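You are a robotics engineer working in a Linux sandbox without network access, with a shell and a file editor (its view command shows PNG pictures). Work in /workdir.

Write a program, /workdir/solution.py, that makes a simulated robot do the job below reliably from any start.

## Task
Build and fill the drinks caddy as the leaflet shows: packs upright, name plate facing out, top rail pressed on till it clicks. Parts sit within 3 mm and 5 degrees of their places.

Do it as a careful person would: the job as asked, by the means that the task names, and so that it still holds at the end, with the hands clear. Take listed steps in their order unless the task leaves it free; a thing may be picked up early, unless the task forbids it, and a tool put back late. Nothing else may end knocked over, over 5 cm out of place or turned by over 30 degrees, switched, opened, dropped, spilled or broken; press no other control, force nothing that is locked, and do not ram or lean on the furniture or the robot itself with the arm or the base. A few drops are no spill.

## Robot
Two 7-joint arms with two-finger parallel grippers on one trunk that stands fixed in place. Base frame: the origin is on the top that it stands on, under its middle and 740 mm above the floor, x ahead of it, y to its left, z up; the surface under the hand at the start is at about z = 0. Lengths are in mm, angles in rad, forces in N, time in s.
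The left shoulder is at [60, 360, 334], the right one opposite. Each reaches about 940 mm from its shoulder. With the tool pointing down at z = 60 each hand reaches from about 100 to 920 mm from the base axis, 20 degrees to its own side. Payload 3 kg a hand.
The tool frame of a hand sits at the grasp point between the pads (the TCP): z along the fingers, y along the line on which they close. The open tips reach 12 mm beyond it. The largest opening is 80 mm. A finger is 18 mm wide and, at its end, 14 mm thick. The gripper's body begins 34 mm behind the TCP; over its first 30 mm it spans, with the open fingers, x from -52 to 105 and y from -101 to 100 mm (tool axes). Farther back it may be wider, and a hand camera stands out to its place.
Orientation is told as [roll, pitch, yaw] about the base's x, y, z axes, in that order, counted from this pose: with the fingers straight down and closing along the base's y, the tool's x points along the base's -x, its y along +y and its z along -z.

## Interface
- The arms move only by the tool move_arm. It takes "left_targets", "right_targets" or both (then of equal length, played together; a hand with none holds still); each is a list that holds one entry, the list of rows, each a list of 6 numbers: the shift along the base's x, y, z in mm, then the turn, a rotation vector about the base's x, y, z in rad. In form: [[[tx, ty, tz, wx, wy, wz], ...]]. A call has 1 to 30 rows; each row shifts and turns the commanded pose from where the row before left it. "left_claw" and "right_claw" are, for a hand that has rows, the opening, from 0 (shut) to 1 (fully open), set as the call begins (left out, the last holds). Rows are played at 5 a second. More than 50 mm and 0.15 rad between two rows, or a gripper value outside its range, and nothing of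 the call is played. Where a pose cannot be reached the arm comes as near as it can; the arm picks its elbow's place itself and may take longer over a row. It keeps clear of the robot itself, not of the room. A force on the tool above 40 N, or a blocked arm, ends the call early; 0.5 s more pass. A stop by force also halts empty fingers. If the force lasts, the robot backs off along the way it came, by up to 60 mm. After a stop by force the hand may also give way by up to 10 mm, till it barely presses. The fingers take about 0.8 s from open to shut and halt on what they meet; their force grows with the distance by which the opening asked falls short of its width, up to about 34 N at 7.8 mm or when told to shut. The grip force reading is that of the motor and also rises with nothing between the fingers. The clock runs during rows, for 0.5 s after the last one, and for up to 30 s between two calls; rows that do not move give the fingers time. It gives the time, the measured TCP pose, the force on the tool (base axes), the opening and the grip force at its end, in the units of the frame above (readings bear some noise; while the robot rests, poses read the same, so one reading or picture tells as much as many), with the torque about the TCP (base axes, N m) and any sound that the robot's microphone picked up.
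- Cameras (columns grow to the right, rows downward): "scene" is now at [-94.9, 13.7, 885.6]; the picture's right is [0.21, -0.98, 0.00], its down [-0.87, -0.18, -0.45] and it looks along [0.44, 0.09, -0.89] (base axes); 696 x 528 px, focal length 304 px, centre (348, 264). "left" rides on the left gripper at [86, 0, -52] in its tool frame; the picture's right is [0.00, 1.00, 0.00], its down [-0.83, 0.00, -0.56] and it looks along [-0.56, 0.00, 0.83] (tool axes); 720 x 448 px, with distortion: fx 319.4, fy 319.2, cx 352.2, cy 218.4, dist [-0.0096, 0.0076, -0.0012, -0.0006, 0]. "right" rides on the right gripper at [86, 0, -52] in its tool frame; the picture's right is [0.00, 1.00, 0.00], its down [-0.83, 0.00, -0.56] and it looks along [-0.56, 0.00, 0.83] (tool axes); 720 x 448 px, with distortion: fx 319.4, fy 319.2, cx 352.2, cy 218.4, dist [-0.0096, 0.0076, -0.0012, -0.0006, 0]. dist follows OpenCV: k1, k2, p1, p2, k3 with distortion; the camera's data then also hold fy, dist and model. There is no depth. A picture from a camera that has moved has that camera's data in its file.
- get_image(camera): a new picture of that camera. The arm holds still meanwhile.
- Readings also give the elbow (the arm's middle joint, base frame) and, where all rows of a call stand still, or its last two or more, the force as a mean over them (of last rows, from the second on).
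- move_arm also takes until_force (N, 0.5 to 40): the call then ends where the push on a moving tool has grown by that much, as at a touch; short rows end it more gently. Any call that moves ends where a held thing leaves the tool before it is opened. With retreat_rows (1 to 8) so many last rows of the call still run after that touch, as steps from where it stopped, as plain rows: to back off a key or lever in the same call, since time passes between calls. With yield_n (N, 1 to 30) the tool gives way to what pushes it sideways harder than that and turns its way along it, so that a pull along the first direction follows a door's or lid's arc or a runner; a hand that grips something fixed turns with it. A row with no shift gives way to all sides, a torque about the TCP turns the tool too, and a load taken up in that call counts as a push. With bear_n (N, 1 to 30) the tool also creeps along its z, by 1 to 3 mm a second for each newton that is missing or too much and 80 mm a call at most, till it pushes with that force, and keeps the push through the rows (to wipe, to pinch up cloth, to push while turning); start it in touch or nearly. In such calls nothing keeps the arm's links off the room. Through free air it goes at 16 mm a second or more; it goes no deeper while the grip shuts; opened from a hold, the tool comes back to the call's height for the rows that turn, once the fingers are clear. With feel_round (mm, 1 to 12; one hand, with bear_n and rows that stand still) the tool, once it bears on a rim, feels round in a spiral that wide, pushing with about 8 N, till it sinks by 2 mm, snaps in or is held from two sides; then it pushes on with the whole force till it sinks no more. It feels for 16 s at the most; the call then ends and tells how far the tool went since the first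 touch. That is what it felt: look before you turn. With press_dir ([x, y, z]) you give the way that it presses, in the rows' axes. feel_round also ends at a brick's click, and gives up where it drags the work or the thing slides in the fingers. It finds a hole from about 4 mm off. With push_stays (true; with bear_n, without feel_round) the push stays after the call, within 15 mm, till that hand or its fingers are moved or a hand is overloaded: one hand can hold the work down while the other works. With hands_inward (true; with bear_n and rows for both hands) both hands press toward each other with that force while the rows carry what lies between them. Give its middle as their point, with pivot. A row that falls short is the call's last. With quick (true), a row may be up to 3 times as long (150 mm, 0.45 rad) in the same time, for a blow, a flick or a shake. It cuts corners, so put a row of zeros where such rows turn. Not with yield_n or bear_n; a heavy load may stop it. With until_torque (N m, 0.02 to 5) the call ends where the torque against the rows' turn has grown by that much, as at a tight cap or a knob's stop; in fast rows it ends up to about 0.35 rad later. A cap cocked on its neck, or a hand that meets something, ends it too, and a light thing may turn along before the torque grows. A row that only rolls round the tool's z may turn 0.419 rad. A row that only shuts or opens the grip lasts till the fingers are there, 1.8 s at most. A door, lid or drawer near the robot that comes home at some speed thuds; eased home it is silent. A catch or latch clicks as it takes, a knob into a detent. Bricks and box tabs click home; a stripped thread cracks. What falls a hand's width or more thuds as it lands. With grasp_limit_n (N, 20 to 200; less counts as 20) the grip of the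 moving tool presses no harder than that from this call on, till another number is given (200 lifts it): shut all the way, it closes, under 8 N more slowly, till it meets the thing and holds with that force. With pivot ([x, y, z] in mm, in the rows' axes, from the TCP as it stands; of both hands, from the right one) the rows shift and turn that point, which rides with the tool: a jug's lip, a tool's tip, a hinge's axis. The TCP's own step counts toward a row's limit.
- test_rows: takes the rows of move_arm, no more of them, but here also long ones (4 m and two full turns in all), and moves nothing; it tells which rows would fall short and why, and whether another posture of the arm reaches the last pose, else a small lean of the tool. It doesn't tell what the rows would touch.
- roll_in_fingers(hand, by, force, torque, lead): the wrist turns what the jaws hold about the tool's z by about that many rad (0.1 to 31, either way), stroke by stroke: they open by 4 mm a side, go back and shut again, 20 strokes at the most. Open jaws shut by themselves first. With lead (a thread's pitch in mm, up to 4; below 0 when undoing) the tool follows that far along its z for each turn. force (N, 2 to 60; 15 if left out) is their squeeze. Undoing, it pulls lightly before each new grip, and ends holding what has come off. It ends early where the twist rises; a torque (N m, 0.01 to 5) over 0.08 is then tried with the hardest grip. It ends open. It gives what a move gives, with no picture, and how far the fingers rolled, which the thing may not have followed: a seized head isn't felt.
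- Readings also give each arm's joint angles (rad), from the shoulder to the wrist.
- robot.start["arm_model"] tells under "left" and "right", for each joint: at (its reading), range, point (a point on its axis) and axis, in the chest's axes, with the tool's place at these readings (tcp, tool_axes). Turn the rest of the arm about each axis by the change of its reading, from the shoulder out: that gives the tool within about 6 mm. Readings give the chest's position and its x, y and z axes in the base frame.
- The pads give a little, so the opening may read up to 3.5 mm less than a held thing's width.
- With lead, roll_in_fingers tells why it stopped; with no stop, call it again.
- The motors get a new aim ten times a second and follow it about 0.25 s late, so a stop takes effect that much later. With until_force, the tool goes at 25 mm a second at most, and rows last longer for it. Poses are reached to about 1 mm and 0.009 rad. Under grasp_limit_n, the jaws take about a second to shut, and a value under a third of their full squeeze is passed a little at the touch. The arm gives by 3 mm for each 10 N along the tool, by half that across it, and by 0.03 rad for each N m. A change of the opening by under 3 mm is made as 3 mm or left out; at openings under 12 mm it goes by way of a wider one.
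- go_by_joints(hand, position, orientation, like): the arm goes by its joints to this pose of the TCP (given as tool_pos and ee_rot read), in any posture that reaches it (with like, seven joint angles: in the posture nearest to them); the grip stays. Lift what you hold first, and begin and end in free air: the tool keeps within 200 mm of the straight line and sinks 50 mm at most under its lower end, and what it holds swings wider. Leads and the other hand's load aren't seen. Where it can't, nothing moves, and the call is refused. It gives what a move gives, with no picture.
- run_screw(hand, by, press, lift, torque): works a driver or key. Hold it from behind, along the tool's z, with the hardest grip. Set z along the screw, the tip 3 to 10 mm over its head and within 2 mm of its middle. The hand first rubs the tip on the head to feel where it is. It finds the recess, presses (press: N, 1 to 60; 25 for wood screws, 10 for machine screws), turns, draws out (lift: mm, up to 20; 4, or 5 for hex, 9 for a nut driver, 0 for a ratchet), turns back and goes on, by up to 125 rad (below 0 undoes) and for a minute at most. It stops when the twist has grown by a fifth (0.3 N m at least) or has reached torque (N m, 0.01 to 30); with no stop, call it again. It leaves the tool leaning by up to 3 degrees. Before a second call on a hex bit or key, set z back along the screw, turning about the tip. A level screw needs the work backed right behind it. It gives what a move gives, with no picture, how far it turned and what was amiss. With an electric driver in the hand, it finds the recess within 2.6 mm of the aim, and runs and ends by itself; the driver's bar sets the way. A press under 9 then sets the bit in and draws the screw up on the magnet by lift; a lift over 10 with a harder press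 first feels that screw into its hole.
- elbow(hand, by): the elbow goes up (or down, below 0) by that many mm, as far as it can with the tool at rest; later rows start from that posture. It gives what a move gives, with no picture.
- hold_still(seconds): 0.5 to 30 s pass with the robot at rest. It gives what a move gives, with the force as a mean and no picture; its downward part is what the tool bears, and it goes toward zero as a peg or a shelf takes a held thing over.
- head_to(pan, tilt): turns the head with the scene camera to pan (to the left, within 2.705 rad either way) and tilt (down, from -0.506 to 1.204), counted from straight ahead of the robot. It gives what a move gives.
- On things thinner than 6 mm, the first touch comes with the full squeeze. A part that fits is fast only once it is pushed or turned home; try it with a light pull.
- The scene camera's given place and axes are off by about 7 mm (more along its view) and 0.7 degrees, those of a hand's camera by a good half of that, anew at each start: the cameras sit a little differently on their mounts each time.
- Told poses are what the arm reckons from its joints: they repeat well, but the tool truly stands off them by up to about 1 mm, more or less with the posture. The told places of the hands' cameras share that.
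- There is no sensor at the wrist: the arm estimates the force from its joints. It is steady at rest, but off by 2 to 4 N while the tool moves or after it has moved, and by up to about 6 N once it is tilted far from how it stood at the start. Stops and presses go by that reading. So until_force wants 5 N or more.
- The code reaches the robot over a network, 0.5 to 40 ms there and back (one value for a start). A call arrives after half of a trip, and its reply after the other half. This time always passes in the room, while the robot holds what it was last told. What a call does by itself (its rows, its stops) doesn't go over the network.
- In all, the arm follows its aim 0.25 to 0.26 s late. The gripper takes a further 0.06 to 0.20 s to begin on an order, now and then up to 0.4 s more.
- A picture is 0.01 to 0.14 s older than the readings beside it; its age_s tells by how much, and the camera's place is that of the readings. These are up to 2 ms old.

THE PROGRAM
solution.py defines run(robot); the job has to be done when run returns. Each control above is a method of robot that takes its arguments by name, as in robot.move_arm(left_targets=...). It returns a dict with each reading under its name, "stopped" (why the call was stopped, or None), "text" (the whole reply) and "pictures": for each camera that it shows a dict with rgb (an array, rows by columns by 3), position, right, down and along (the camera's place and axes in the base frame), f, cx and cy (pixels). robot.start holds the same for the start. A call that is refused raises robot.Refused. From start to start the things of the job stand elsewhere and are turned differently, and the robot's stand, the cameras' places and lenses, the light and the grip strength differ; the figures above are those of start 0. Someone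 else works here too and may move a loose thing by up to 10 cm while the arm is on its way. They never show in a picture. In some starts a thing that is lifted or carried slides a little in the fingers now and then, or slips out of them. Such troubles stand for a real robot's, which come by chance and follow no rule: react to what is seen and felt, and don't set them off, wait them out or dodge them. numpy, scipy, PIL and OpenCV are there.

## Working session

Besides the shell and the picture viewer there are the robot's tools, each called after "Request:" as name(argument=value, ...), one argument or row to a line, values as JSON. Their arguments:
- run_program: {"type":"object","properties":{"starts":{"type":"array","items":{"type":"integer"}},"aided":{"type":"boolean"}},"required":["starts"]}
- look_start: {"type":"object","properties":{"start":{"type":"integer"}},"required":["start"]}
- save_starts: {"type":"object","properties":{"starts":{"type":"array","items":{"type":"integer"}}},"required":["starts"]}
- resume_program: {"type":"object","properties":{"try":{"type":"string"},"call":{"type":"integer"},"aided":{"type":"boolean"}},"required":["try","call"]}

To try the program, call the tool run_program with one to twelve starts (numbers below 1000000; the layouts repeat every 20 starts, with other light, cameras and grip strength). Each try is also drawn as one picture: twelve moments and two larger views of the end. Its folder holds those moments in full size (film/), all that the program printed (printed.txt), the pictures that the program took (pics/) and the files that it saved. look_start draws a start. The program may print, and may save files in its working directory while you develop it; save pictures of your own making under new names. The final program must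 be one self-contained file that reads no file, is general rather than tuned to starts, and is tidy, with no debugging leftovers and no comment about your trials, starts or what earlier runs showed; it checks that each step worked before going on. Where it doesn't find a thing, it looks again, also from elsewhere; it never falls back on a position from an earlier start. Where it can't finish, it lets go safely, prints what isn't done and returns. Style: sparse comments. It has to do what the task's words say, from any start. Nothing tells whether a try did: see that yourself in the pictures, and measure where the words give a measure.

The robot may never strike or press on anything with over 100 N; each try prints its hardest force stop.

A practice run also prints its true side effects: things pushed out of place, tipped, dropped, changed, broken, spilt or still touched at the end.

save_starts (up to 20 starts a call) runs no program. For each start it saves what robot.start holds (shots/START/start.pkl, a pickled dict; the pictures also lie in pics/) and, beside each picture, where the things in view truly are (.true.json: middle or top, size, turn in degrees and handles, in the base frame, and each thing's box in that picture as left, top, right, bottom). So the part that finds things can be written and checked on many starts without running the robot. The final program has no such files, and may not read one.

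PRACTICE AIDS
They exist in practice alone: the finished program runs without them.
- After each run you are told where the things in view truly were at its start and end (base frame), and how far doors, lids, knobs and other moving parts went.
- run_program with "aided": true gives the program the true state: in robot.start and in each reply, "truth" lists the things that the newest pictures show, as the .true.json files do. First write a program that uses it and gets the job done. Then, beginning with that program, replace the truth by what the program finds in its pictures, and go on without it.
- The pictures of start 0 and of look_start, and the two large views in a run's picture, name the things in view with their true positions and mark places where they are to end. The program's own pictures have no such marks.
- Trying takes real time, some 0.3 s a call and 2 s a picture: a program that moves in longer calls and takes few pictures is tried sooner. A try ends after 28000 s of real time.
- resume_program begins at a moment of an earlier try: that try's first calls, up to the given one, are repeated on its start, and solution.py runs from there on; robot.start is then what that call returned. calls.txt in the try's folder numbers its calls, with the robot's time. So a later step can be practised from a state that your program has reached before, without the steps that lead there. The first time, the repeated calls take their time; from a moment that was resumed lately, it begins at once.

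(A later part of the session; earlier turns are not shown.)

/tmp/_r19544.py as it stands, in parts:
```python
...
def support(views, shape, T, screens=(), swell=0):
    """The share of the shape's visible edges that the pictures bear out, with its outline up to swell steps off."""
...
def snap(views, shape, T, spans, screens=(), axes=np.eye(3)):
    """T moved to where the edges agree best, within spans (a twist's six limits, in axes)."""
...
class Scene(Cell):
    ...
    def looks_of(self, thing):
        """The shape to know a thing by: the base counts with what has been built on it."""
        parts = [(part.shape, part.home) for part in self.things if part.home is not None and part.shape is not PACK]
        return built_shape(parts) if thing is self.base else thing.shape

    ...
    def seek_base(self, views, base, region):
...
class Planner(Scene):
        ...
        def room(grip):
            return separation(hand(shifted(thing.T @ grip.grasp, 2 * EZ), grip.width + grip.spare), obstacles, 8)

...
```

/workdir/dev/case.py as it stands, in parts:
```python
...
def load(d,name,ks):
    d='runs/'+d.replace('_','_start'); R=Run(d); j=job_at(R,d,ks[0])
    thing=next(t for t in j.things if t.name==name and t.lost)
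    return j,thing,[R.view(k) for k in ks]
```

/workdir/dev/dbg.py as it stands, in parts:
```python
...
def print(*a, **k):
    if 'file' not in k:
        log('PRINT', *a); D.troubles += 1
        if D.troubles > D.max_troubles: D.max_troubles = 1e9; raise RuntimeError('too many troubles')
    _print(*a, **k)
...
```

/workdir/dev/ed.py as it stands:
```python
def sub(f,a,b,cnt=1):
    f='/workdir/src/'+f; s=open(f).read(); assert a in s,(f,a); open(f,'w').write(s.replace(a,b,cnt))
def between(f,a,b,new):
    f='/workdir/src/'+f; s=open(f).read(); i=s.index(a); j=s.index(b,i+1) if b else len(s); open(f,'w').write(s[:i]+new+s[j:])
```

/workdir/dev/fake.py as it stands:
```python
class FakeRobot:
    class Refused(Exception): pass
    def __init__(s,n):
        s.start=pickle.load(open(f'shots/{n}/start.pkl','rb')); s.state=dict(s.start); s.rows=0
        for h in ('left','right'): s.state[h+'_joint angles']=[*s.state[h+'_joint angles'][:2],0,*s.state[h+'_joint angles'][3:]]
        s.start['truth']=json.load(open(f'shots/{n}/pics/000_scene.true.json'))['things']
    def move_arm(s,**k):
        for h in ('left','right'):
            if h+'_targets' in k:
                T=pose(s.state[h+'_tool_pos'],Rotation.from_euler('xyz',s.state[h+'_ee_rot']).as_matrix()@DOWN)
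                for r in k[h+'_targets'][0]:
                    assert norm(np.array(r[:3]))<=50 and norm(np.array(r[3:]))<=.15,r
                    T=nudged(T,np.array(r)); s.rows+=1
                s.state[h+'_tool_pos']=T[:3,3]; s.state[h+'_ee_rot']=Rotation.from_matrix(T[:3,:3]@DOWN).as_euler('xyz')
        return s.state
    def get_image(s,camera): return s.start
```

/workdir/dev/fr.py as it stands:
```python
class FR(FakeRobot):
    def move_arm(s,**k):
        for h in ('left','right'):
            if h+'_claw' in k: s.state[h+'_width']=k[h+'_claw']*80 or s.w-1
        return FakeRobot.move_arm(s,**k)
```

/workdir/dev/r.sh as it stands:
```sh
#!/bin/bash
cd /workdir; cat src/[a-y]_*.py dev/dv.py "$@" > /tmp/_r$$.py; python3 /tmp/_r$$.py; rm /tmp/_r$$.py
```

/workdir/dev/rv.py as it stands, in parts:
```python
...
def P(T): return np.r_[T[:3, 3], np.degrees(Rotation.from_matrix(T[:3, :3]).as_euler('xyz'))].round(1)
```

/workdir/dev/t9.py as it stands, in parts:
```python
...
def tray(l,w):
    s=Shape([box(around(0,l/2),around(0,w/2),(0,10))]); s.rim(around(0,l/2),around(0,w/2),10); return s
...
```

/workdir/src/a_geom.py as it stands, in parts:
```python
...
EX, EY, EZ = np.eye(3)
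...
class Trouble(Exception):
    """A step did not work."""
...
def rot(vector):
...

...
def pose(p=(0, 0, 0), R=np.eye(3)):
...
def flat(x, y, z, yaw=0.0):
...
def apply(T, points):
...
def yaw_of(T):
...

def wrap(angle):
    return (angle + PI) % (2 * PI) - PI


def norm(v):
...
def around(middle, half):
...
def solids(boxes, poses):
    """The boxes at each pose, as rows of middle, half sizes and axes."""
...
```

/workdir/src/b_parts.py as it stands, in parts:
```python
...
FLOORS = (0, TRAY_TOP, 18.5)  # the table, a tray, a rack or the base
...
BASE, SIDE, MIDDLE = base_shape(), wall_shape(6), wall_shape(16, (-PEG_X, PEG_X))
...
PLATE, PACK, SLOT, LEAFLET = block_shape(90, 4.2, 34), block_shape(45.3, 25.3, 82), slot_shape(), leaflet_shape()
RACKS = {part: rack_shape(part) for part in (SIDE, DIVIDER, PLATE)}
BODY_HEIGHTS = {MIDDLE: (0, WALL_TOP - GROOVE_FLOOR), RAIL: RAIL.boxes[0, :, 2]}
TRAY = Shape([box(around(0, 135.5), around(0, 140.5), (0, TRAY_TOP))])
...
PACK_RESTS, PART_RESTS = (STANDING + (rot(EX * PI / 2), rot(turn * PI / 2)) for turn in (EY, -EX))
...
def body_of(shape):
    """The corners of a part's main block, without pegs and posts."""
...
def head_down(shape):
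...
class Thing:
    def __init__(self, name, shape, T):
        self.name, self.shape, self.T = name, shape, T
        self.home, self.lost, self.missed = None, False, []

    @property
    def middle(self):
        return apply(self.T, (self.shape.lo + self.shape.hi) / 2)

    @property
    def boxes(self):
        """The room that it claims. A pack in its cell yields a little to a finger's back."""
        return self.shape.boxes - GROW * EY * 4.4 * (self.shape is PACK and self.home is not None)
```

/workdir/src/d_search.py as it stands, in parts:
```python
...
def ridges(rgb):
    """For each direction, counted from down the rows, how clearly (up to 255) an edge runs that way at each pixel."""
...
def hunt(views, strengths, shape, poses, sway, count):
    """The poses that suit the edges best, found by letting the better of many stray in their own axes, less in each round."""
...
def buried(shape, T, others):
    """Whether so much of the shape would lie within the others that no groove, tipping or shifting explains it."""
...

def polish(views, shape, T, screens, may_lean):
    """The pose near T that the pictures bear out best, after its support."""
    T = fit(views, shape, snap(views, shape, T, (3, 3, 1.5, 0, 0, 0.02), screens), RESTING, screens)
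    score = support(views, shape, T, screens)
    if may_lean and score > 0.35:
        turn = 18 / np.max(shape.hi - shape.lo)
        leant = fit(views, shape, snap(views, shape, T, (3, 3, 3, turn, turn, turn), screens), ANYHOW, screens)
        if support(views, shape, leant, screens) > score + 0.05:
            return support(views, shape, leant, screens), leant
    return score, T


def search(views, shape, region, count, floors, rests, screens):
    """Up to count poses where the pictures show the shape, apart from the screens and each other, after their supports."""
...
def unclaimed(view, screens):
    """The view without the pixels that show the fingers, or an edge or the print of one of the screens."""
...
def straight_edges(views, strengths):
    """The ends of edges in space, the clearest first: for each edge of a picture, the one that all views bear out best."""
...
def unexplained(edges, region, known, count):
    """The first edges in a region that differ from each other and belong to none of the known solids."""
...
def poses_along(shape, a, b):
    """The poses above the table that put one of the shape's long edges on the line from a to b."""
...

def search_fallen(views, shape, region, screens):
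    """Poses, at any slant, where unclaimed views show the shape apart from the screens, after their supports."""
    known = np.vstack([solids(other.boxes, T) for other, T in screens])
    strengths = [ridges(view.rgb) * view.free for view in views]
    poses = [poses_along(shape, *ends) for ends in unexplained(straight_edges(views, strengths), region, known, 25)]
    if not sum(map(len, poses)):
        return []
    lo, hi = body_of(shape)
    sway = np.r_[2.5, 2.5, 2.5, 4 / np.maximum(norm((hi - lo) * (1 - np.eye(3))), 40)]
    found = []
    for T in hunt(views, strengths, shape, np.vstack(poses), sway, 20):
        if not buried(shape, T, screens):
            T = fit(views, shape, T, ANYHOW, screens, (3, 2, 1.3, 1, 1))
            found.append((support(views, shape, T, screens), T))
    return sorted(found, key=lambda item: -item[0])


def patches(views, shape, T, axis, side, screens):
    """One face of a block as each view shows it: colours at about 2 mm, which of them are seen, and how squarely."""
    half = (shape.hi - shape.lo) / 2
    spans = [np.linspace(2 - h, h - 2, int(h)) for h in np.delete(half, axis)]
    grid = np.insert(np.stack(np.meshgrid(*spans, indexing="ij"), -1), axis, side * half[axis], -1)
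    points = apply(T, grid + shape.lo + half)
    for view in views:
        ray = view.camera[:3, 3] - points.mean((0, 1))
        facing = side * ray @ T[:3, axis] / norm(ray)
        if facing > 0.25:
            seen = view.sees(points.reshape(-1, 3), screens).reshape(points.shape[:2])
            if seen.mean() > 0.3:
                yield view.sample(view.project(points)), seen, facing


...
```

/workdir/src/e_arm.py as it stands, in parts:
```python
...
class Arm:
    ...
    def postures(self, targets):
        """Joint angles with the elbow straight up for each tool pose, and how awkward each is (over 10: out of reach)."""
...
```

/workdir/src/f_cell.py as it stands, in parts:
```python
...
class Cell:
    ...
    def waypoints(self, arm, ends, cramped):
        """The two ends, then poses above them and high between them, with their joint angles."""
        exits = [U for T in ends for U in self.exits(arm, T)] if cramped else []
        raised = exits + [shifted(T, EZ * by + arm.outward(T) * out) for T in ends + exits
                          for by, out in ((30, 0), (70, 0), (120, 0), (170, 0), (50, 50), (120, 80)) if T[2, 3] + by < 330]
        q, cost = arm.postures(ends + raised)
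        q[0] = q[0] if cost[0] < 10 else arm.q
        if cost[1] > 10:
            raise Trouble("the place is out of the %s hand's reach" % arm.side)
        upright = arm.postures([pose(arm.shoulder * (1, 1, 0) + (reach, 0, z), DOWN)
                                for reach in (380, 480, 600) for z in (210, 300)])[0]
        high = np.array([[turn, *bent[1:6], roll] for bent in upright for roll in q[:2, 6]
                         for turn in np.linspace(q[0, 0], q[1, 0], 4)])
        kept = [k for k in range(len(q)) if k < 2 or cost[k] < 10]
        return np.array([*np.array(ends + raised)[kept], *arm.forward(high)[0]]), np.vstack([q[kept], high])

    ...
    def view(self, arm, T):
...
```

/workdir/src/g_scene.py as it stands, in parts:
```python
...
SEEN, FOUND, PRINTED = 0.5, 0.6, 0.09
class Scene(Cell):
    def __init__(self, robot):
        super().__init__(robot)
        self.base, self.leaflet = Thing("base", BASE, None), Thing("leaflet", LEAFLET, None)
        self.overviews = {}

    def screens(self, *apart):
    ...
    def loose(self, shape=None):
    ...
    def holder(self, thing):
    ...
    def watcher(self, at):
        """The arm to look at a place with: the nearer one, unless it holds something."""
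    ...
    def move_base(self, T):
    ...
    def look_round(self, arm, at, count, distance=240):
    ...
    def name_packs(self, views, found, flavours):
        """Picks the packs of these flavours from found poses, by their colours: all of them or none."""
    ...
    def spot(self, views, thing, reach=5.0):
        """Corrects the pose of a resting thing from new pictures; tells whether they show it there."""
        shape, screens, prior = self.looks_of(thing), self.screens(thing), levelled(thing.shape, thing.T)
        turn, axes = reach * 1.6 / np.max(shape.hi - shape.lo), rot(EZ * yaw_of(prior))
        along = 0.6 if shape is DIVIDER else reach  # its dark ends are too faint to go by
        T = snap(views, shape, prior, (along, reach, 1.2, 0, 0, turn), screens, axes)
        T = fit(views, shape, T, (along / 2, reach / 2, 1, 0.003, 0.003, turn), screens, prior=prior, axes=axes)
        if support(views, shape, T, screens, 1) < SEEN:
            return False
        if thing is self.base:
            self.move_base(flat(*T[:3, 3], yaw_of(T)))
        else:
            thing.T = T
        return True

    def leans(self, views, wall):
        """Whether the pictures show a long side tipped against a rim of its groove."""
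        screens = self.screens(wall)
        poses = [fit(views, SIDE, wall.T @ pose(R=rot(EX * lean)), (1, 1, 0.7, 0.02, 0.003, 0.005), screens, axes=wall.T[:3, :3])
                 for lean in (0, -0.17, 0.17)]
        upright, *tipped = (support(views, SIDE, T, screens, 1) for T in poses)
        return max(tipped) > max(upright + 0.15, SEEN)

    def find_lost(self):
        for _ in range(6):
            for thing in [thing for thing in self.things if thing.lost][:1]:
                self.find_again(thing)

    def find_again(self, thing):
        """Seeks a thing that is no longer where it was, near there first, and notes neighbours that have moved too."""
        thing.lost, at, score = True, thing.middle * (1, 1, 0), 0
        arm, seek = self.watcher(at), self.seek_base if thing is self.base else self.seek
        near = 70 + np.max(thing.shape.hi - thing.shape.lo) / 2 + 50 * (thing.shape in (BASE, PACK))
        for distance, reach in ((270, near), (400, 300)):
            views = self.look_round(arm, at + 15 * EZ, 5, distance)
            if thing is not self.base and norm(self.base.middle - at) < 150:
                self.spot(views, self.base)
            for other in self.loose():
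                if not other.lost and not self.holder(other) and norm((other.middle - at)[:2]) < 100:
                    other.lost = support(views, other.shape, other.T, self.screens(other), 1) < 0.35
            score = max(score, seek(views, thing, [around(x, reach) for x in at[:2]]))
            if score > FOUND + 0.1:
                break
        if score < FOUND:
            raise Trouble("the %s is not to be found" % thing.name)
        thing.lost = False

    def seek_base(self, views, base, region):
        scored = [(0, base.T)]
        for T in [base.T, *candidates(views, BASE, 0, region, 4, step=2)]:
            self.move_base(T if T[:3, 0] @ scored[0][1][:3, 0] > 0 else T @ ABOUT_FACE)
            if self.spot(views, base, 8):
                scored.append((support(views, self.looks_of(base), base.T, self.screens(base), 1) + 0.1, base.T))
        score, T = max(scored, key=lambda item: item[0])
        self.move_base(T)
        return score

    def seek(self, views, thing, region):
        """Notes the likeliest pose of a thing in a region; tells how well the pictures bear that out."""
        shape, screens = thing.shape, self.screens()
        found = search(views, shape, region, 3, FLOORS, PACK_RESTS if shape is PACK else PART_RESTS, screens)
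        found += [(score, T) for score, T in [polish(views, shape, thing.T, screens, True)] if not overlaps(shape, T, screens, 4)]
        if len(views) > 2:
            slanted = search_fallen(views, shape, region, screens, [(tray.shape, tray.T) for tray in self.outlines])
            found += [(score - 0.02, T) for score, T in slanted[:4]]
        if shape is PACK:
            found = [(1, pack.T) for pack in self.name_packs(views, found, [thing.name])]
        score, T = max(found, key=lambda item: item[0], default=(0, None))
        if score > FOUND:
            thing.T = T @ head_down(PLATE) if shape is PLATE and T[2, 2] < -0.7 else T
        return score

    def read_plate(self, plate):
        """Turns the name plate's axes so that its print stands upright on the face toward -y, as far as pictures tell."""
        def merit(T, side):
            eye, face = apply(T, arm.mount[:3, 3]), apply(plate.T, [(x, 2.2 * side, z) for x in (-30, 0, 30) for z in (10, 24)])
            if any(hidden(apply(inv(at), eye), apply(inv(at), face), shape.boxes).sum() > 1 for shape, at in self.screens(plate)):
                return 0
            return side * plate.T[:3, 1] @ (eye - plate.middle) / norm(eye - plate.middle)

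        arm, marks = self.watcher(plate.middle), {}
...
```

```bash
cd /workdir && cat > /tmp/e.py <<'EOF'
from ed import *
# leaning
sub('b_parts.py', "BODY_HEIGHTS = ", "LEANS = {SIDE: 0.17, PLATE: 0.135}  # how far these can tip in their grooves\nBODY_HEIGHTS = ")
sub('b_parts.py', "self.home, self.lost, self.missed = None, False, []", "self.home, self.lost, self.missed, self.sought = None, False, [], 0")
sub('b_parts.py', '''    @property
    def boxes(self):''', '''    @property
    def tipped(self):
        return self.home is not None and abs(self.home[2, 1]) > 0.01

    @property
    def boxes(self):''')
sub('a_geom.py', '''def wrap(angle):''', '''def upright(T):
    return flat(*T[:3, 3], yaw_of(T))


def wrap(angle):''')
sub('e_arm.py', "        upright = arm", "        upright = arm", 0) if False else None
sub('f_cell.py', "        upright = arm.postures(", "        bends = arm.postures(")
sub('f_cell.py', "                                for reach in (380", "                              for reach in (380")
sub('f_cell.py', "for bent in upright for", "for bent in bends for")
sub('g_scene.py', "self.move_base(flat(*T[:3, 3], yaw_of(T)))", "self.move_base(upright(T))")
sub('g_scene.py', "        self.overviews = {}\n", "        self.overviews, self.random = {}, np.random.default_rng(0)\n")
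between('g_scene.py', "    def leans(self", "    def find_lost", '''    def note_leans(self, views, shapes=LEANS):
        """Notes which parts of these shapes the pictures show tipped against a rim of their groove."""
        for thing in self.things:
            if thing.home is not None and thing.shape in shapes:
                shape, screens = thing.shape, self.screens(thing)
                homes = [upright(thing.home) @ pose(R=rot(EX * way * LEANS[shape])) for way in (0, -1, 1)]
                poses = [fit(views, shape, self.base.T @ home, (1, 1, 0.7, 0.003, 0.003, 0.005), screens, axes=thing.T[:3, :3]) for home in homes]
                scores = [support(views, shape, T, screens, 1) + 0.1 * np.allclose(home, thing.home) for T, home in zip(poses, homes)]
                if max(scores) > SEEN:
                    thing.home = homes[np.argmax(scores)]
                    thing.T = self.base.T @ thing.home

''')
between('g_scene.py', "    def find_again(self", "    def seek_base", '''    def find_again(self, thing):
        """Seeks a thing that is no longer where it was, near there first, and notes neighbours that have moved too."""
        thing.lost, at, score = True, thing.middle * (1, 1, 0), 0
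        arm, seek = self.watcher(at), self.seek_base if thing is self.base else self.seek
        near = 70 + np.max(thing.shape.hi - thing.shape.lo) / 2 + 50 * (thing.shape in (BASE, PACK))
        for distance, reach in ((270, near), (400, 300)):
            aside = np.r_[self.random.uniform(-40, 40, 2) * min(thing.sought, 4), 15]
            views = self.look_round(arm, at + aside, 5, distance)
            if thing is not self.base and norm(self.base.middle - at) < 200 and self.spot(views, self.base):
                self.note_leans(views)
            for other in self.loose():
                if not other.lost and not self.holder(other) and norm((other.middle - at)[:2]) < 100:
                    other.lost = support(views, other.shape, other.T, self.screens(other), 1) < 0.35
            score = max(score, seek(views, thing, [around(x, reach) for x in at[:2]]))
            if score > FOUND + 0.1:
                break
        if score < FOUND:
            thing.sought += 1
            raise Trouble("the %s is not to be found" % thing.name)
        thing.lost, thing.sought = False, 0

''')
between('g_scene.py', "    def seek(self", "    def read_plate", '''    def seek(self, views, thing, region):
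        """Notes the likeliest pose of a thing in a region; tells how well the pictures bear that out."""
        shape, screens = thing.shape, self.screens() + [(tray.shape, tray.T) for tray in self.outlines]
        bare = [unclaimed(view, screens) for view in views]
        poses = [T for _, T in search(views, shape, region, 3, FLOORS, PACK_RESTS if shape is PACK else PART_RESTS, screens)]
        poses += [polish(views, shape, thing.T, screens, True)[1], *search_fallen(bare, shape, region, screens)]
        found = [(np.mean([support(each, shape, T, screens) for each in (views, bare)]), T) for T in poses
                 if not buried(shape, T, screens) and not any(other is shape and alike(shape, T, at) for other, at in screens)]
        found.sort(key=lambda item: -item[0])
        if shape is PACK:
            found = [(1, pack.T) for pack in self.name_packs(views, found[:8], [thing.name])]
        score, T = found[0] if found else (0, None)
        if score > FOUND:
            thing.T = T @ head_down(PLATE) if shape is PLATE and T[2, 2] < -0.7 else T
        return score

''')
sub('d_search.py', "def polish(", '''def alike(shape, A, B):
    """Whether two poses put the shape in nearly the same room."""
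    middle = (shape.lo + shape.hi) / 2
    return norm(apply(A, middle) - apply(B, middle)) < 12 and np.abs(A[:3, :3].T @ B[:3, :3]).diagonal().min() > 0.95


def polish(''')
between('d_search.py', "def search_fallen(", "def patches(", '''def search_fallen(views, shape, region, screens):
    """Poses, at any slant, where unclaimed views may show the shape."""
    if len(views) < 3:
        return []
    known = np.vstack([solids(other.boxes, T) for other, T in screens])
    strengths = [ridges(view.rgb) * view.free for view in views]
    poses = [poses_along(shape, *ends) for ends in unexplained(straight_edges(views, strengths), region, known, 25)]
    if not sum(map(len, poses)):
        return []
    lo, hi = body_of(shape)
    sway = np.r_[2.5, 2.5, 2.5, 4 / np.maximum(norm((hi - lo) * (1 - np.eye(3))), 40)]
    return [fit(views, shape, T, ANYHOW, screens, (3, 2, 1.3, 1, 1))
            for T in hunt(views, strengths, shape, np.vstack(poses), sway, 20) if not buried(shape, T, screens)]


''')
EOF
PYTHONPATH=dev python3 /tmp/e.py && cat > /tmp/t1.py <<'EOF'
for d,name,ks,true in (('027_125','middle wall',range(71,76),[238.5,99,19.4,51.4,-1.9,22]),('027_132','middle wall',range(55,60),[353.6,270.2,21.9,41.2,3.2,45.5]),('027_139','long side',range(44,49),[332.8,314.9,21.2,104,-2.4,-177]),('027_138','divider',range(76,81),None),('027_126','divider',range(71,76),None)):
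    j,thing,V=load(d,name,list(ks)); at=thing.middle*(1,1,0); shape=thing.shape; t0=time.time()
    near=70+np.max(shape.hi-shape.lo)/2
    if norm(j.base.middle-at)<200 and j.spot(V,j.base): j.note_leans(V)
    print(d,name,'from',P(thing.T),'tipped',[(t.name,P(t.home)) for t in j.things if t.tipped])
    s=j.seek(V,thing,[around(x,near) for x in at[:2]])
    print('   ',round(s,2),P(thing.T),'true',true,'%.0fs'%(time.time()-t0),flush=True)
EOF
dev/r.sh dev/fake.py dev/fr.py dev/rv.py dev/case.py /tmp/t1.py
```

```text
027_125 middle wall from [232.6  89.5 140.8   0.1   0.1  22.5] tipped []
    0.49 [232.6  89.5 140.8   0.1   0.1  22.5] true [238.5, 99, 19.4, 51.4, -1.9, 22] 36s
027_132 middle wall from [321.1 263.  145.7  -0.4  -3.6  37.6] tipped []
    0.46 [321.1 263.  145.7  -0.4  -3.6  37.6] true [353.6, 270.2, 21.9, 41.2, 3.2, 45.5] 24s
027_139 long side from [ 332.9  316.7   45.6  146.7    0.1 -177.6] tipped []
    0.82 [ 332.8  314.8   20.8 -103.5    2.4    2.7] true [332.8, 314.9, 21.2, 104, -2.4, -177] 31s
027_138 divider from [222.5  68.7 118.7  -1.7   8.3  69.2] tipped [('name plate', array([  0. , -61. ,  10. ,  -7.7,   0. ,   0. ]))]
    0.36 [222.5  68.7 118.7  -1.7   8.3  69.2] true None 19s
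027_126 divider from [243.8  84.8  87.8   0.    0.2  65.6] tipped [('name plate', array([  0. , -61. ,  10. ,   7.7,   0. ,   0. ]))]
    0.41 [243.8  84.8  87.8   0.    0.2  65.6] true None 14s
```

```bash
cd /workdir && cat dev/pm.py; python3 dev/pm.py 027_125:71,72,73,75 027_132:55,57
```

```text
import sys,glob,os,argparse
from PIL import Image, ImageDraw
a=argparse.ArgumentParser(); a.add_argument('items',nargs='*'); a.add_argument('-c',type=int,default=2); a.add_argument('-s',type=float,default=1)
a=a.parse_args(); ims=[]
for it in a.items:
    d,ks=it.split(':'); d=glob.glob('runs/'+d.replace('_','_start'))[0]
    files=[f for f in sorted(glob.glob(d+'/pics/*_[lr]*.png'),key=lambda f:int(os.path.basename(f).split('_')[0])) if '/000_' not in f]
    for k in ks.split(','):
        im=Image.open(files[int(k)-1]).convert('RGB').rotate(180); im=im.resize((int(im.width*a.s),int(im.height*a.s)),Image.LANCZOS)
        ImageDraw.Draw(im).text((3,3),it.split(':')[0]+' #'+k,fill=(255,255,0)); ims.append(im)
w,h=ims[0].size; M=Image.new('RGB',(w*a.c,h*((len(ims)+a.c-1)//a.c)))
for i,im in enumerate(ims): M.paste(im,((i%a.c)*w,(i//a.c)*h))
M.save('v/m.png')
```

View /workdir/v/m.png

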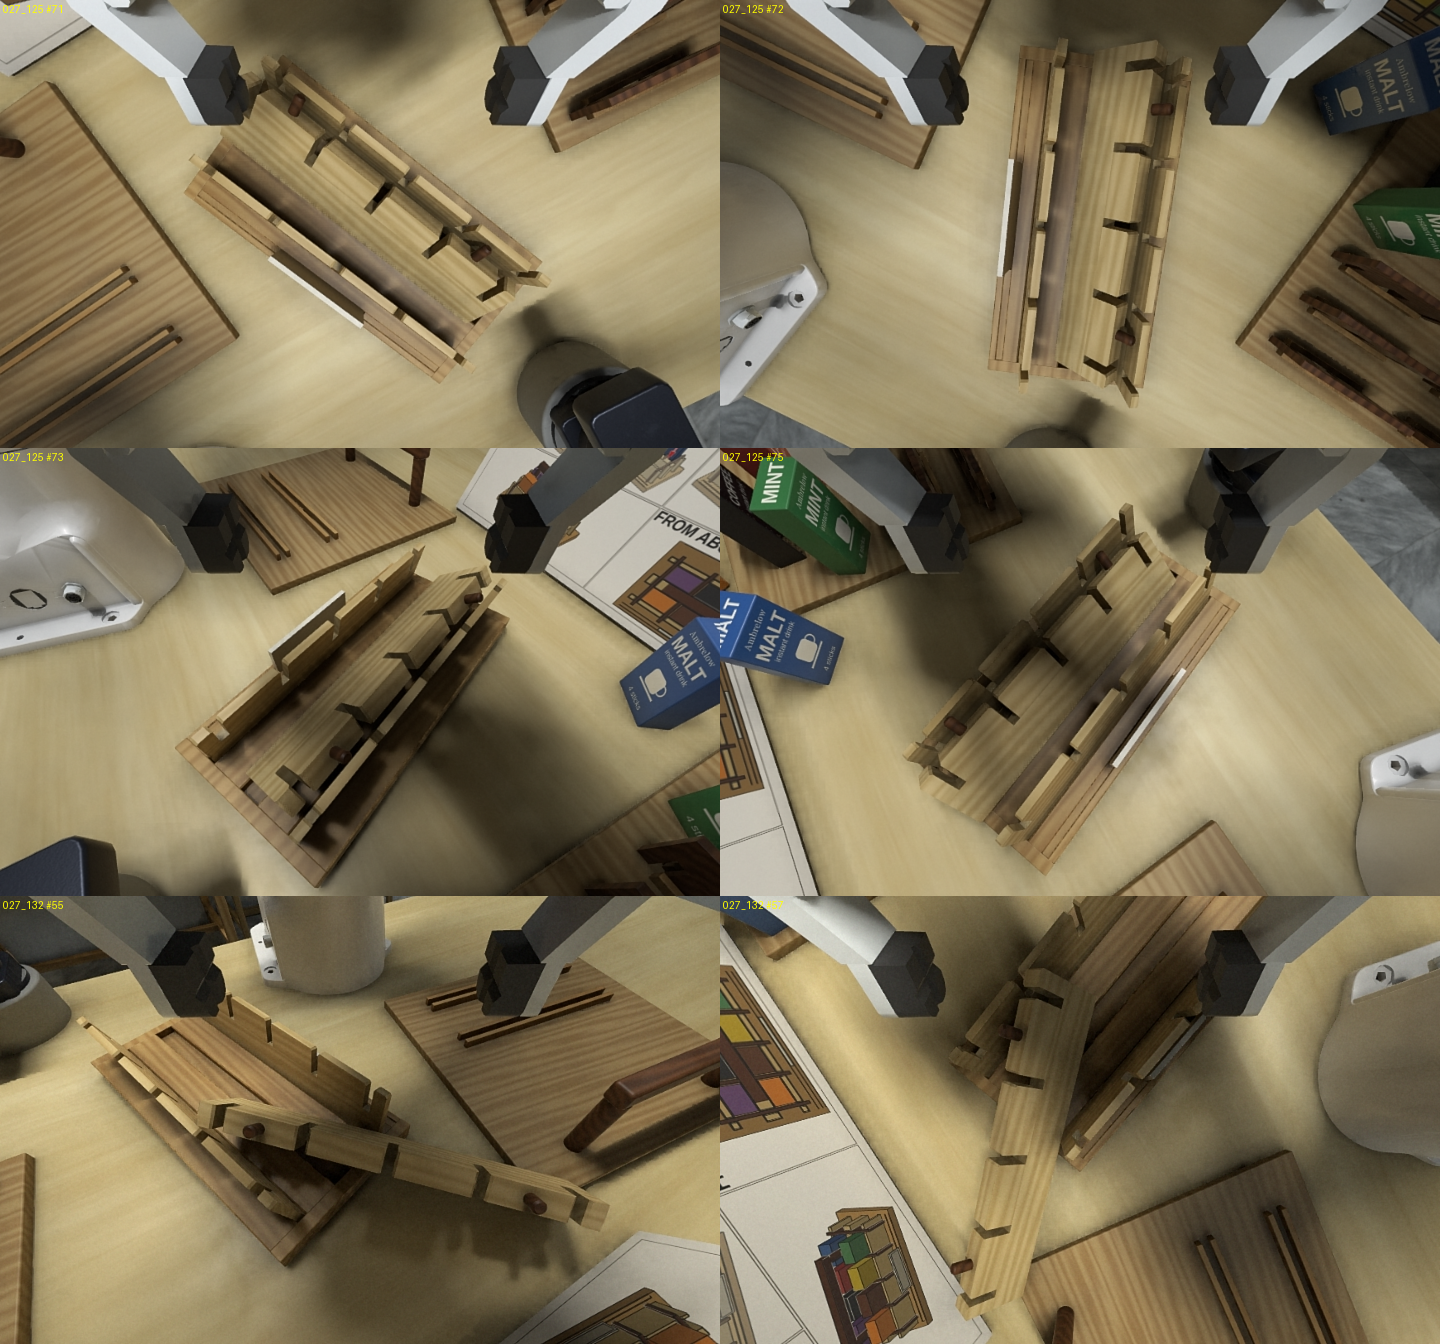

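```bash
cd /workdir && cat > /tmp/t2.py <<'EOF'
def mk(v): return pose(v[:3],Rotation.from_euler('xyz',v[3:],degrees=True).as_matrix())
for d,name,ks,true in (('027_125','middle wall',range(71,76),[238.5,99,19.4,51.4,-1.9,22]),('027_132','middle wall',range(55,60),[353.6,270.2,21.9,41.2,3.2,45.5])):
    j,thing,V=load(d,name,list(ks)); at=thing.middle*(1,1,0); shape=thing.shape; t0=time.time(); TT=mk(true)
    near=70+np.max(shape.hi-shape.lo)/2; region=[around(x,near) for x in at[:2]]
    print('base spot',j.spot(V,j.base), P(j.base.T)); j.note_leans(V)
    screens=j.screens()+[(t.shape,t.T) for t in j.outlines]
    U=[unclaimed(v,screens) for v in V]
    print(d,'true support',support(V,shape,TT,screens),support(U,shape,TT,screens),'buried',buried(shape,TT,screens))
    known = np.vstack([solids(other.boxes, T) for other, T in screens])
    strengths = [ridges(view.rgb) * view.free for view in U]
    E=unexplained(straight_edges(U, strengths), region, known, 60)
    corners=np.where(CORNERS>0,shape.hi,shape.lo)
    def dist(poses):
        c=corners@poses[:,:3,:3].transpose(0,2,1)+poses[:,None,:3,3]
        return np.minimum(norm(c-apply(TT,corners)).max(1),norm(c-apply(TT@ABOUT_FACE,corners)).max(1))
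    for k,e in enumerate(E):
        l=apply(inv(TT),e); ps=poses_along(shape,*e)
        inside=((l>shape.lo-3)&(l<shape.hi+3)).all()
        if inside: print(k,l.round(0).tolist(),len(ps),dist(ps).min().round(1) if len(ps) else None)
    poses=np.vstack([poses_along(shape,*e) for e in E[:25]])
    lo, hi = body_of(shape)
    sway = np.r_[2.5, 2.5, 2.5, 4 / np.maximum(norm((hi - lo) * (1 - np.eye(3))), 40)]
    out=hunt(U,strengths,shape,poses,sway,20); print('hunt',dist(out).round(0))
    out=hunt(U,strengths,shape,np.vstack([poses,TT[None]]),sway,20); print('hunt with true',dist(out).round(0))
EOF
dev/r.sh dev/fake.py dev/fr.py dev/rv.py dev/case.py /tmp/t2.py
```

```text
base spot False [ 233.2   89.7    0.2    0.     0.  -157.6]
027_125 true support 0.8239171644092074 0.8084836041188438 buried False
16 [[-115.0, 8.0, 52.0], [-115.0, 8.0, 31.0]] 2001 243.0
26 [[-118.0, -7.0, 23.0], [-109.0, 7.0, 52.0]] 978 256.1
32 [[-89.0, -9.0, 68.0], [-120.0, -9.0, 68.0]] 7931 15.1
37 [[98.0, -2.0, 69.0], [52.0, -1.0, 70.0]] 9240 18.9
40 [[-59.0, 8.0, 52.0], [-59.0, 8.0, 34.0]] 2323 225.2
57 [[89.0, -2.0, 69.0], [76.0, -2.0, 70.0]] 10584 25.6
59 [[-32.0, -8.0, 57.0], [-63.0, -7.0, 58.0]] 7956 8.1
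hunt [250. 254. 253. 257. 253. 259. 257. 254. 250. 259. 253. 251. 252. 255. 248. 255. 251. 257. 252. 250.]
hunt with true [299. 308. 306. 310. 311. 307. 306.   4. 305. 302. 307. 298.   6. 311.   5. 253. 308. 308. 300. 251.]
base spot False [ 234.2  184.1    0.     0.     0.  -160.5]
027_132 true support 0.7283593902926292 0.7199774424168656 buried False
4 [[121.0, 9.0, 1.0], [80.0, 11.0, 4.0]] 3937 18.0
7 [[126.0, 9.0, 1.0], [94.0, 10.0, 3.0]] 3776 18.0
18 [[-1.0, 3.0, 34.0], [-1.0, 3.0, 46.0]] 2253 233.3
28 [[-115.0, 9.0, 45.0], [-115.0, 9.0, 32.0]] 2835 242.5
29 [[59.0, 9.0, 33.0], [59.0, 9.0, 53.0]] 2254 233.0
30 [[6.0, -10.0, 47.0], [52.0, -10.0, 47.0]] 6986 7.6
31 [[125.0, 8.0, 0.0], [59.0, 8.0, 1.0]] 4452 1.7
32 [[47.0, -8.0, 54.0], [11.0, -7.0, 55.0]] 7669 7.9
38 [[58.0, -10.0, 47.0], [15.0, -10.0, 47.0]] 7050 7.4
41 [[-111.0, -10.0, 59.0], [-101.0, -11.0, 63.0]] 9145 99.1
48 [[57.0, 0.0, 48.0], [56.0, 1.0, 28.0]] 1811 231.7
50 [[-115.0, 9.0, 56.0], [-115.0, 9.0, 32.0]] 2921 242.6
51 [[-24.0, 2.0, -2.0], [-128.0, 3.0, -2.0]] 3843 7.9
54 [[3.0, 9.0, 37.0], [3.0, 7.0, 57.0]] 2724 219.9
59 [[-80.0, -7.0, 55.0], [-62.0, -8.0, 54.0]] 8650 14.7
hunt [264. 263. 266. 269. 263. 267. 265. 265. 272. 262. 267. 263. 268. 264. 266. 274. 275. 271. 262. 271.]
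hunt with true [  3. 264.   5. 266. 263. 272. 270. 265. 265.   5. 268. 260.   3.   4. 261. 264. 266. 262. 262. 263.]
```

```bash
cd /workdir && cat > /tmp/t3.py <<'EOF'
for d,name,ks in (('027_125','middle wall',range(71,76)),('027_132','middle wall',range(55,60)),('027_138','divider',range(76,81)),('027_126','divider',range(71,76))):
    j,thing,V=load(d,name,list(ks)); at=thing.middle*(1,1,0); shape=thing.shape; t0=time.time()
    b=j.base; T0=b.T
    print(d,'base',P(b.T),[ (t['centre'],t['yaw']) for t in V[0].info['truth'] if 'base' in t['name']], 'sup built %.2f bare %.2f'%(support(V,j.looks_of(b),b.T,j.screens(b),1),support(V,BASE,b.T,j.screens(b),1)))
    print('  spot',j.spot(V,b),P(b.T)); j.move_base(T0)
    s=j.seek_base(V,b,[around(x,120) for x in b.middle[:2]]); print('  seek_base',s,P(b.T),'%.0fs'%(time.time()-t0))
    j.note_leans(V); print('  tipped',[(t.name,P(t.home)) for t in j.things if t.tipped],'sup built %.2f bare %.2f'%(support(V,j.looks_of(b),b.T,j.screens(b),1),support(V,BASE,b.T,j.screens(b),1)))
    for t in j.things:
        if t.home is not None: print('     ',t.name,P(t.home),'%.2f'%support(V,t.shape,t.T,j.screens(t),1))
    near=70+np.max(shape.hi-shape.lo)/2
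    s=j.seek(V,thing,[around(x,near) for x in at[:2]]); print('   seek',round(s,2),P(thing.T),flush=True)
EOF
dev/r.sh dev/fake.py dev/fr.py dev/rv.py dev/case.py /tmp/t3.py
```

```text
027_125 base [ 233.2   89.7    0.2    0.     0.  -157.6] [] sup built 0.41 bare 0.49
  spot False [ 233.2   89.7    0.2    0.     0.  -157.6]
  seek_base 0 [ 233.2   89.7    0.2    0.     0.  -157.6] 5s
  tipped [('long side', array([  0. , -41. ,  10. ,   9.7,   0. , 180. ]))] sup built 0.47 bare 0.52
      long side [  0.  -41.   10.    9.7   0.  180. ] 0.46
      long side [  0.  41.  10.   0.   0. 180.] 0.37
      name plate [  0. -61.  10.   0.   0.   0.] 0.91
   seek 0.42 [232.6  89.5 140.8   0.1   0.1  22.5]
027_132 base [ 234.2  184.1    0.     0.     0.  -160.5] [] sup built 0.42 bare 0.58
  spot False [ 234.2  184.1    0.     0.     0.  -160.5]
  seek_base 0 [ 234.2  184.1    0.     0.     0.  -160.5] 4s
  tipped [('long side', array([  0. , -41. ,  10. ,  -9.7,   0. , 180. ]))] sup built 0.47 bare 0.59
      long side [  0.  41.  10.   0.   0. 180.] 0.28
      long side [  0.  -41.   10.   -9.7   0.  180. ] 0.62
      name plate [  0. -61.  10.   0.   0.   0.] 0.59
   seek 0.38 [321.1 263.  145.7  -0.4  -3.6  37.6]
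027_138 base [257.   91.8  -0.4   0.    0.  -31.3] [] sup built 0.78 bare 0.72
  spot True [257.3  92.1  -0.6   0.    0.  -31.3]
  seek_base 0.8875675602178487 [257.3  92.1  -0.6   0.    0.  -31.2] 6s
  tipped [('name plate', array([  0. , -61. ,  10. ,  -7.7,   0. ,   0. ]))] sup built 0.78 bare 0.75
      long side [  0. -41.  10.   0.   0.   0.] 0.81
      long side [ 0. 41. 10.  0.  0.  0.] 0.79
      middle wall [ 0.  0. 10.  0.  0.  0.] 0.81
      divider [-112.    0.   18.    0.    0.  -90.] 0.84
      name plate [  0.  -61.   10.   -7.7   0.    0. ] 0.50
   seek 0.35 [222.5  68.7 118.7  -1.7   8.3  69.2]
027_126 base [243.7  84.7  -0.7   0.    0.  155.5] [] sup built 0.60 bare 0.57
  spot True [242.5  84.6   0.1   0.    0.  155.4]
  seek_base 0.8468056374958902 [242.5  84.6   0.2   0.    0.  155.4] 8s
  tipped [('name plate', array([  0. , -61. ,  10. ,   7.7,   0. ,   0. ]))] sup built 0.75 bare 0.64
      long side [  0. -41.  10.   0.   0. 180.] 0.77
      long side [  0.  41.  10.   0.   0. 180.] 0.77
      middle wall [ 0.  0. 10.  0.  0.  0.] 0.79
      divider [112.   0.  18.   0.   0.  90.] 0.80
      divider [56.  0. 18.  0.  0. 90.] 0.83
      name plate [  0.  -61.   10.    7.7   0.    0. ] 0.65
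   seek 0.41 [243.8  84.8  87.8   0.    0.2  65.6]
```

```bash
cd /workdir && cat > /tmp/t4.py <<'EOF'
for d,name,ks in (('027_125','middle wall',range(71,76)),('027_132','middle wall',range(55,60))):
    j,thing,V=load(d,name,list(ks)); b=j.base
    T=fit(V,BASE,snap(V,BASE,b.T,(6,6,1,0,0,0.03),j.screens(b)),screens=j.screens(b)); print(d,'bare base moved',gap(b.T,T).round(2),support(V,BASE,T,j.screens(b),1))
    j.move_base(upright(T))
    for t in j.things:
        if t.home is not None and t.shape is SIDE:
            print(P(t.home))
            for lean in (-0.3,-0.17,-0.08,0,0.08,0.17,0.3):
                T=fit(V,SIDE,t.T@pose(R=rot(EX*lean)),(1,2,2,0.05,0.01,0.01),j.screens(t),(3,2,1.3,1,1),axes=t.T[:3,:3])
                print('    ',lean,P(inv(t.T)@T),'%.2f'%support(V,SIDE,T,j.screens(t),1))
EOF
dev/r.sh dev/fake.py dev/fr.py dev/rv.py dev/case.py /tmp/t4.py
```

```text
027_125 bare base moved [-0.41 -0.04 -0.22  0.   -0.    0.  ] 0.49784073877092494
[  0. -41.  10.   0.   0. 180.]
     -0.3 [  0.   -2.9   0.3 -21.    0.2   0.1] 0.23
     -0.17 [  0.4   0.7  -0.7 -10.3  -0.4  -0.1] 0.28
     -0.08 [ 0.5 -1.2 -0.7 -6.3 -0.7 -0.2] 0.26
     0 [ 0.6  0.6  0.7  0.8 -0.7 -0. ] 0.31
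     0.08 [ 0.7  1.2  0.7  6.  -0.   0. ] 0.40
     0.17 [ 0.5  0.9  0.5 12.3  0.1  0.1] 0.81
     0.3 [ 0.2  0.3  0.2 17.9 -0.   0.1] 0.49
[  0.  41.  10.   0.   0. 180.]
     -0.3 [  0.7   0.   -1.  -16.2  -0.2   0.2] 0.31
     -0.17 [ -0.2  -1.7   0.3 -11.7  -0.5  -0.5] 0.34
     -0.08 [ 0.5  0.3  0.8 -5.  -0.7  0.1] 0.43
     0 [ 0.2  1.  -1.   1.6 -0.1  0.3] 0.40
     0.08 [-0.6  1.   0.4  7.   0.5  0.2] 0.46
     0.17 [-0.3 -0.2 -1.5 11.4  0.3  0.1] 0.54
     0.3 [-0.1  4.2  2.8 23.8 -0.1  0.1] 0.36
027_132 bare base moved [-0.14  0.03  0.47 -0.   -0.    0.  ] 0.595637904618834
[  0.  41.  10.   0.   0. 180.]
     -0.3 [  0.1  -0.5   0.2 -18.3   0.    0. ] 0.28
     -0.17 [ -0.2  -0.3  -0.2 -10.2  -0.5   0.1] 0.26
     -0.08 [ 0.1 -1.1 -0.4 -4.8 -0.3  0.5] 0.31
     0 [ 0.  -2.2 -1.  -1.5 -0.4  0.3] 0.33
     0.08 [-0.5 -0.9 -0.6  5.3 -0.  -0. ] 0.47
     0.17 [-0.2  0.4  0.2 13.   0.   0. ] 0.76
     0.3 [-0.   4.   2.  23.   0.2 -0. ] 0.36
[  0. -41.  10.   0.   0. 180.]
     -0.3 [  0.3   0.6  -0.9 -16.5  -0.2   0.1] 0.47
     -0.17 [  0.1  -0.8   0.1 -11.5   0.1   0. ] 0.86
     -0.08 [ 0.2 -1.2  0.2 -5.3  0.1  0.1] 0.44
     0 [-0.  -3.6 -2.  -5.3 -0.3  0.1] 0.43
     0.08 [ 0.3  1.5 -0.9  6.2  0.   0.2] 0.31
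     0.17 [-0.1 -0.3 -0.8  9.  -0.7 -0.2] 0.23
     0.3 [-0.1  0.3  0.3 17.8  0.3 -0.1] 0.21
```

```bash
cd /workdir && cat > /tmp/e.py <<'EOF'
from ed import *
sub('b_parts.py', "LEANS = {SIDE: 0.17, PLATE: 0.135}", "LEANS = {SIDE: 0.2, PLATE: 0.14}")
between('g_scene.py', "    def note_leans(self", "    def find_lost", '''    def note_leans(self, views, shapes=LEANS):
        """Notes which parts of these shapes the pictures show tipped against a rim of their groove."""
        for thing in self.things:
            if thing.home is not None and thing.shape in shapes:
                shape, screens, erect = thing.shape, self.screens(thing), upright(thing.home)
                poses = [fit(views, shape, self.base.T @ erect @ pose(R=rot(EX * way * LEANS[shape])), (1, 1, 0.7, 0.03, 0.003, 0.005),
                             screens, (3, 2, 1.3, 1), axes=thing.T[:3, :3]) for way in (0, -1, 1)]
                leans = np.array([T[2, 1] * (abs(T[2, 1]) > 0.6 * LEANS[shape]) for T in poses])
                scores = [support(views, shape, T, screens, 1) for T in poses] + 0.1 * (np.abs(leans - thing.home[2, 1]) < 0.08)
                if scores.max() > SEEN + 0.1:
                    thing.home = erect @ pose(R=rot(EX * leans[scores.argmax()]))
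                    thing.T = self.base.T @ thing.home

''')
sub('g_scene.py', '''norm(self.base.middle - at) < 200 and self.spot(views, self.base):
''', '''norm(self.base.middle - at) < 200:
                self.spot(views, self.base)
''')
EOF
PYTHONPATH=dev python3 /tmp/e.py; sed -i 's/and j.spot(V,j.base): j.note_leans(V)/: j.spot(V,j.base); j.note_leans(V)/' /tmp/t1.py;  dev/r.sh dev/fake.py dev/fr.py dev/rv.py dev/case.py /tmp/t1.py & dev/r.sh dev/fake.py dev/fr.py dev/rv.py dev/case.py /tmp/t2.py > /tmp/o2.txt; wait; cat /tmp/o2.txt; cat dev/r.sh
```

```text
027_125 middle wall from [232.6  89.5 140.8   0.1   0.1  22.5] tipped [('long side', array([  0. , -41. ,  10. ,  12.1,   0. , 180. ])), ('long side', array([  0. ,  41. ,  10. ,  13.4,   0. , 180. ]))]
    0.83 [238.4  99.   19.5  51.5  -1.9  22.1] true [238.5, 99, 19.4, 51.4, -1.9, 22] 49s
027_132 middle wall from [321.1 263.  145.7  -0.4  -3.6  37.6] tipped [('long side', array([  0. ,  41. ,  10. ,  12.8,   0. , 180. ])), ('long side', array([  0. , -41. ,  10. , -11.4,   0. , 180. ]))]
    0.75 [ 353.5  270.    22.   -40.9   -3.5 -134.4] true [353.6, 270.2, 21.9, 41.2, 3.2, 45.5] 39s
027_139 long side from [ 332.9  316.7   45.6  146.7    0.1 -177.6] tipped []
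    0.82 [ 332.8  314.8   20.8 -103.5    2.4    2.7] true [332.8, 314.9, 21.2, 104, -2.4, -177] 31s
027_138 divider from [222.5  68.7 118.7  -1.7   8.3  69.2] tipped [('name plate', array([  0. , -61. ,  10. ,  -9.7,   0. ,   0. ]))]
    0.36 [222.5  68.7 118.7  -1.7   8.3  69.2] true None 16s
027_126 divider from [243.8  84.8  87.8   0.    0.2  65.6] tipped [('name plate', array([  0. , -61. ,  10. ,   8.9,   0. ,   0. ]))]
    0.41 [243.8  84.8  87.8   0.    0.2  65.6] true None 20s
base spot False [ 233.2   89.7    0.2    0.     0.  -157.6]
027_125 true support 0.8266661255024553 0.8228698426730622 buried False
4 [[-50.0, -6.0, 55.0], [-6.0, -6.0, 55.0]] 7274 3.6
15 [[68.0, -11.0, 49.0], [79.0, -11.0, 48.0]] 8076 8.7
18 [[-115.0, 8.0, 52.0], [-115.0, 8.0, 31.0]] 2001 243.0
27 [[-29.0, -7.0, 54.0], [-5.0, -8.0, 55.0]] 7669 2.4
28 [[-118.0, -7.0, 23.0], [-109.0, 7.0, 52.0]] 978 256.1
33 [[23.0, -9.0, 51.0], [40.0, -9.0, 52.0]] 7245 12.6
36 [[5.0, -4.0, 56.0], [50.0, -9.0, 52.0]] 6483 23.9
42 [[-59.0, 8.0, 52.0], [-59.0, 8.0, 34.0]] 2323 225.2
48 [[36.0, -6.0, 55.0], [49.0, -9.0, 53.0]] 6117 42.8
49 [[43.0, -2.0, 64.0], [29.0, -2.0, 65.0]] 10584 15.8
50 [[-17.0, -8.0, 54.0], [-7.0, -8.0, 54.0]] 7824 5.1
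55 [[-12.0, -1.0, 66.0], [-21.0, -1.0, 66.0]] 10669 14.8
hunt [ 4.  4.  4.  2.  7.  8.  5.  4.  6. 56. 11.  6.  5.  5.  8.  3. 11.  5.  8. 10.]
hunt with true [ 4.  6.  3.  6.  4.  3.  6.  4.  9.  6. 10.  5.  5.  4.  9. 56.  7.  7.  4.  7.]
base spot False [ 234.2  184.1    0.     0.     0.  -160.5]
027_132 true support 0.7286030362343416 0.7265974628339705 buried False
4 [[121.0, 9.0, 1.0], [80.0, 11.0, 4.0]] 3937 18.0
6 [[126.0, 9.0, 1.0], [94.0, 10.0, 3.0]] 3776 18.0
16 [[-1.0, 3.0, 34.0], [-1.0, 3.0, 46.0]] 2253 233.3
22 [[-115.0, 9.0, 56.0], [-115.0, 9.0, 32.0]] 2929 242.6
23 [[-126.0, 9.0, 27.0], [-126.0, 9.0, 54.0]] 2656 253.7
25 [[-115.0, 9.0, 45.0], [-115.0, 9.0, 32.0]] 2835 242.5
26 [[59.0, 9.0, 33.0], [59.0, 9.0, 53.0]] 2254 233.0
27 [[6.0, -10.0, 47.0], [52.0, -10.0, 47.0]] 6986 7.6
28 [[125.0, 8.0, 0.0], [59.0, 8.0, 1.0]] 4452 1.7
29 [[47.0, -8.0, 54.0], [11.0, -7.0, 55.0]] 7669 7.9
34 [[58.0, -10.0, 47.0], [15.0, -10.0, 47.0]] 7050 7.4
36 [[-114.0, 9.0, 56.0], [-115.0, 9.0, 45.0]] 3404 246.0
37 [[-86.0, 9.0, 56.0], [-75.0, 8.0, 54.0]] 9396 32.0
38 [[-101.0, 10.0, 56.0], [-62.0, 10.0, 55.0]] 9576 7.3
42 [[57.0, 0.0, 48.0], [56.0, 1.0, 28.0]] 1811 231.7
43 [[-24.0, 2.0, -2.0], [-128.0, 3.0, -2.0]] 3843 7.9
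45 [[-127.0, 9.0, 17.0], [-126.0, 9.0, 52.0]] 2205 253.7
47 [[3.0, 9.0, 37.0], [3.0, 7.0, 57.0]] 2724 219.9
50 [[-80.0, -7.0, 55.0], [-62.0, -8.0, 54.0]] 8650 14.7
56 [[-15.0, -8.0, 54.0], [-33.0, -8.0, 54.0]] 10069 5.2
59 [[90.0, 8.0, 1.0], [71.0, 9.0, 2.0]] 4588 11.9
hunt [264. 265.   6. 264. 268.   7. 261. 260. 270. 267. 273. 268. 264. 263. 263. 267. 273. 270. 266. 271.]
hunt with true [  4.   5.   4. 264. 264.   3. 266. 265. 271.   4. 265. 272.   4. 268.   5. 264.   5.   5.   4. 267.]
#!/bin/bash
cd /workdir; cat src/[a-y]_*.py dev/dv.py "$@" > /tmp/_r$$.py; python3 /tmp/_r$$.py; rm /tmp/_r$$.py
```

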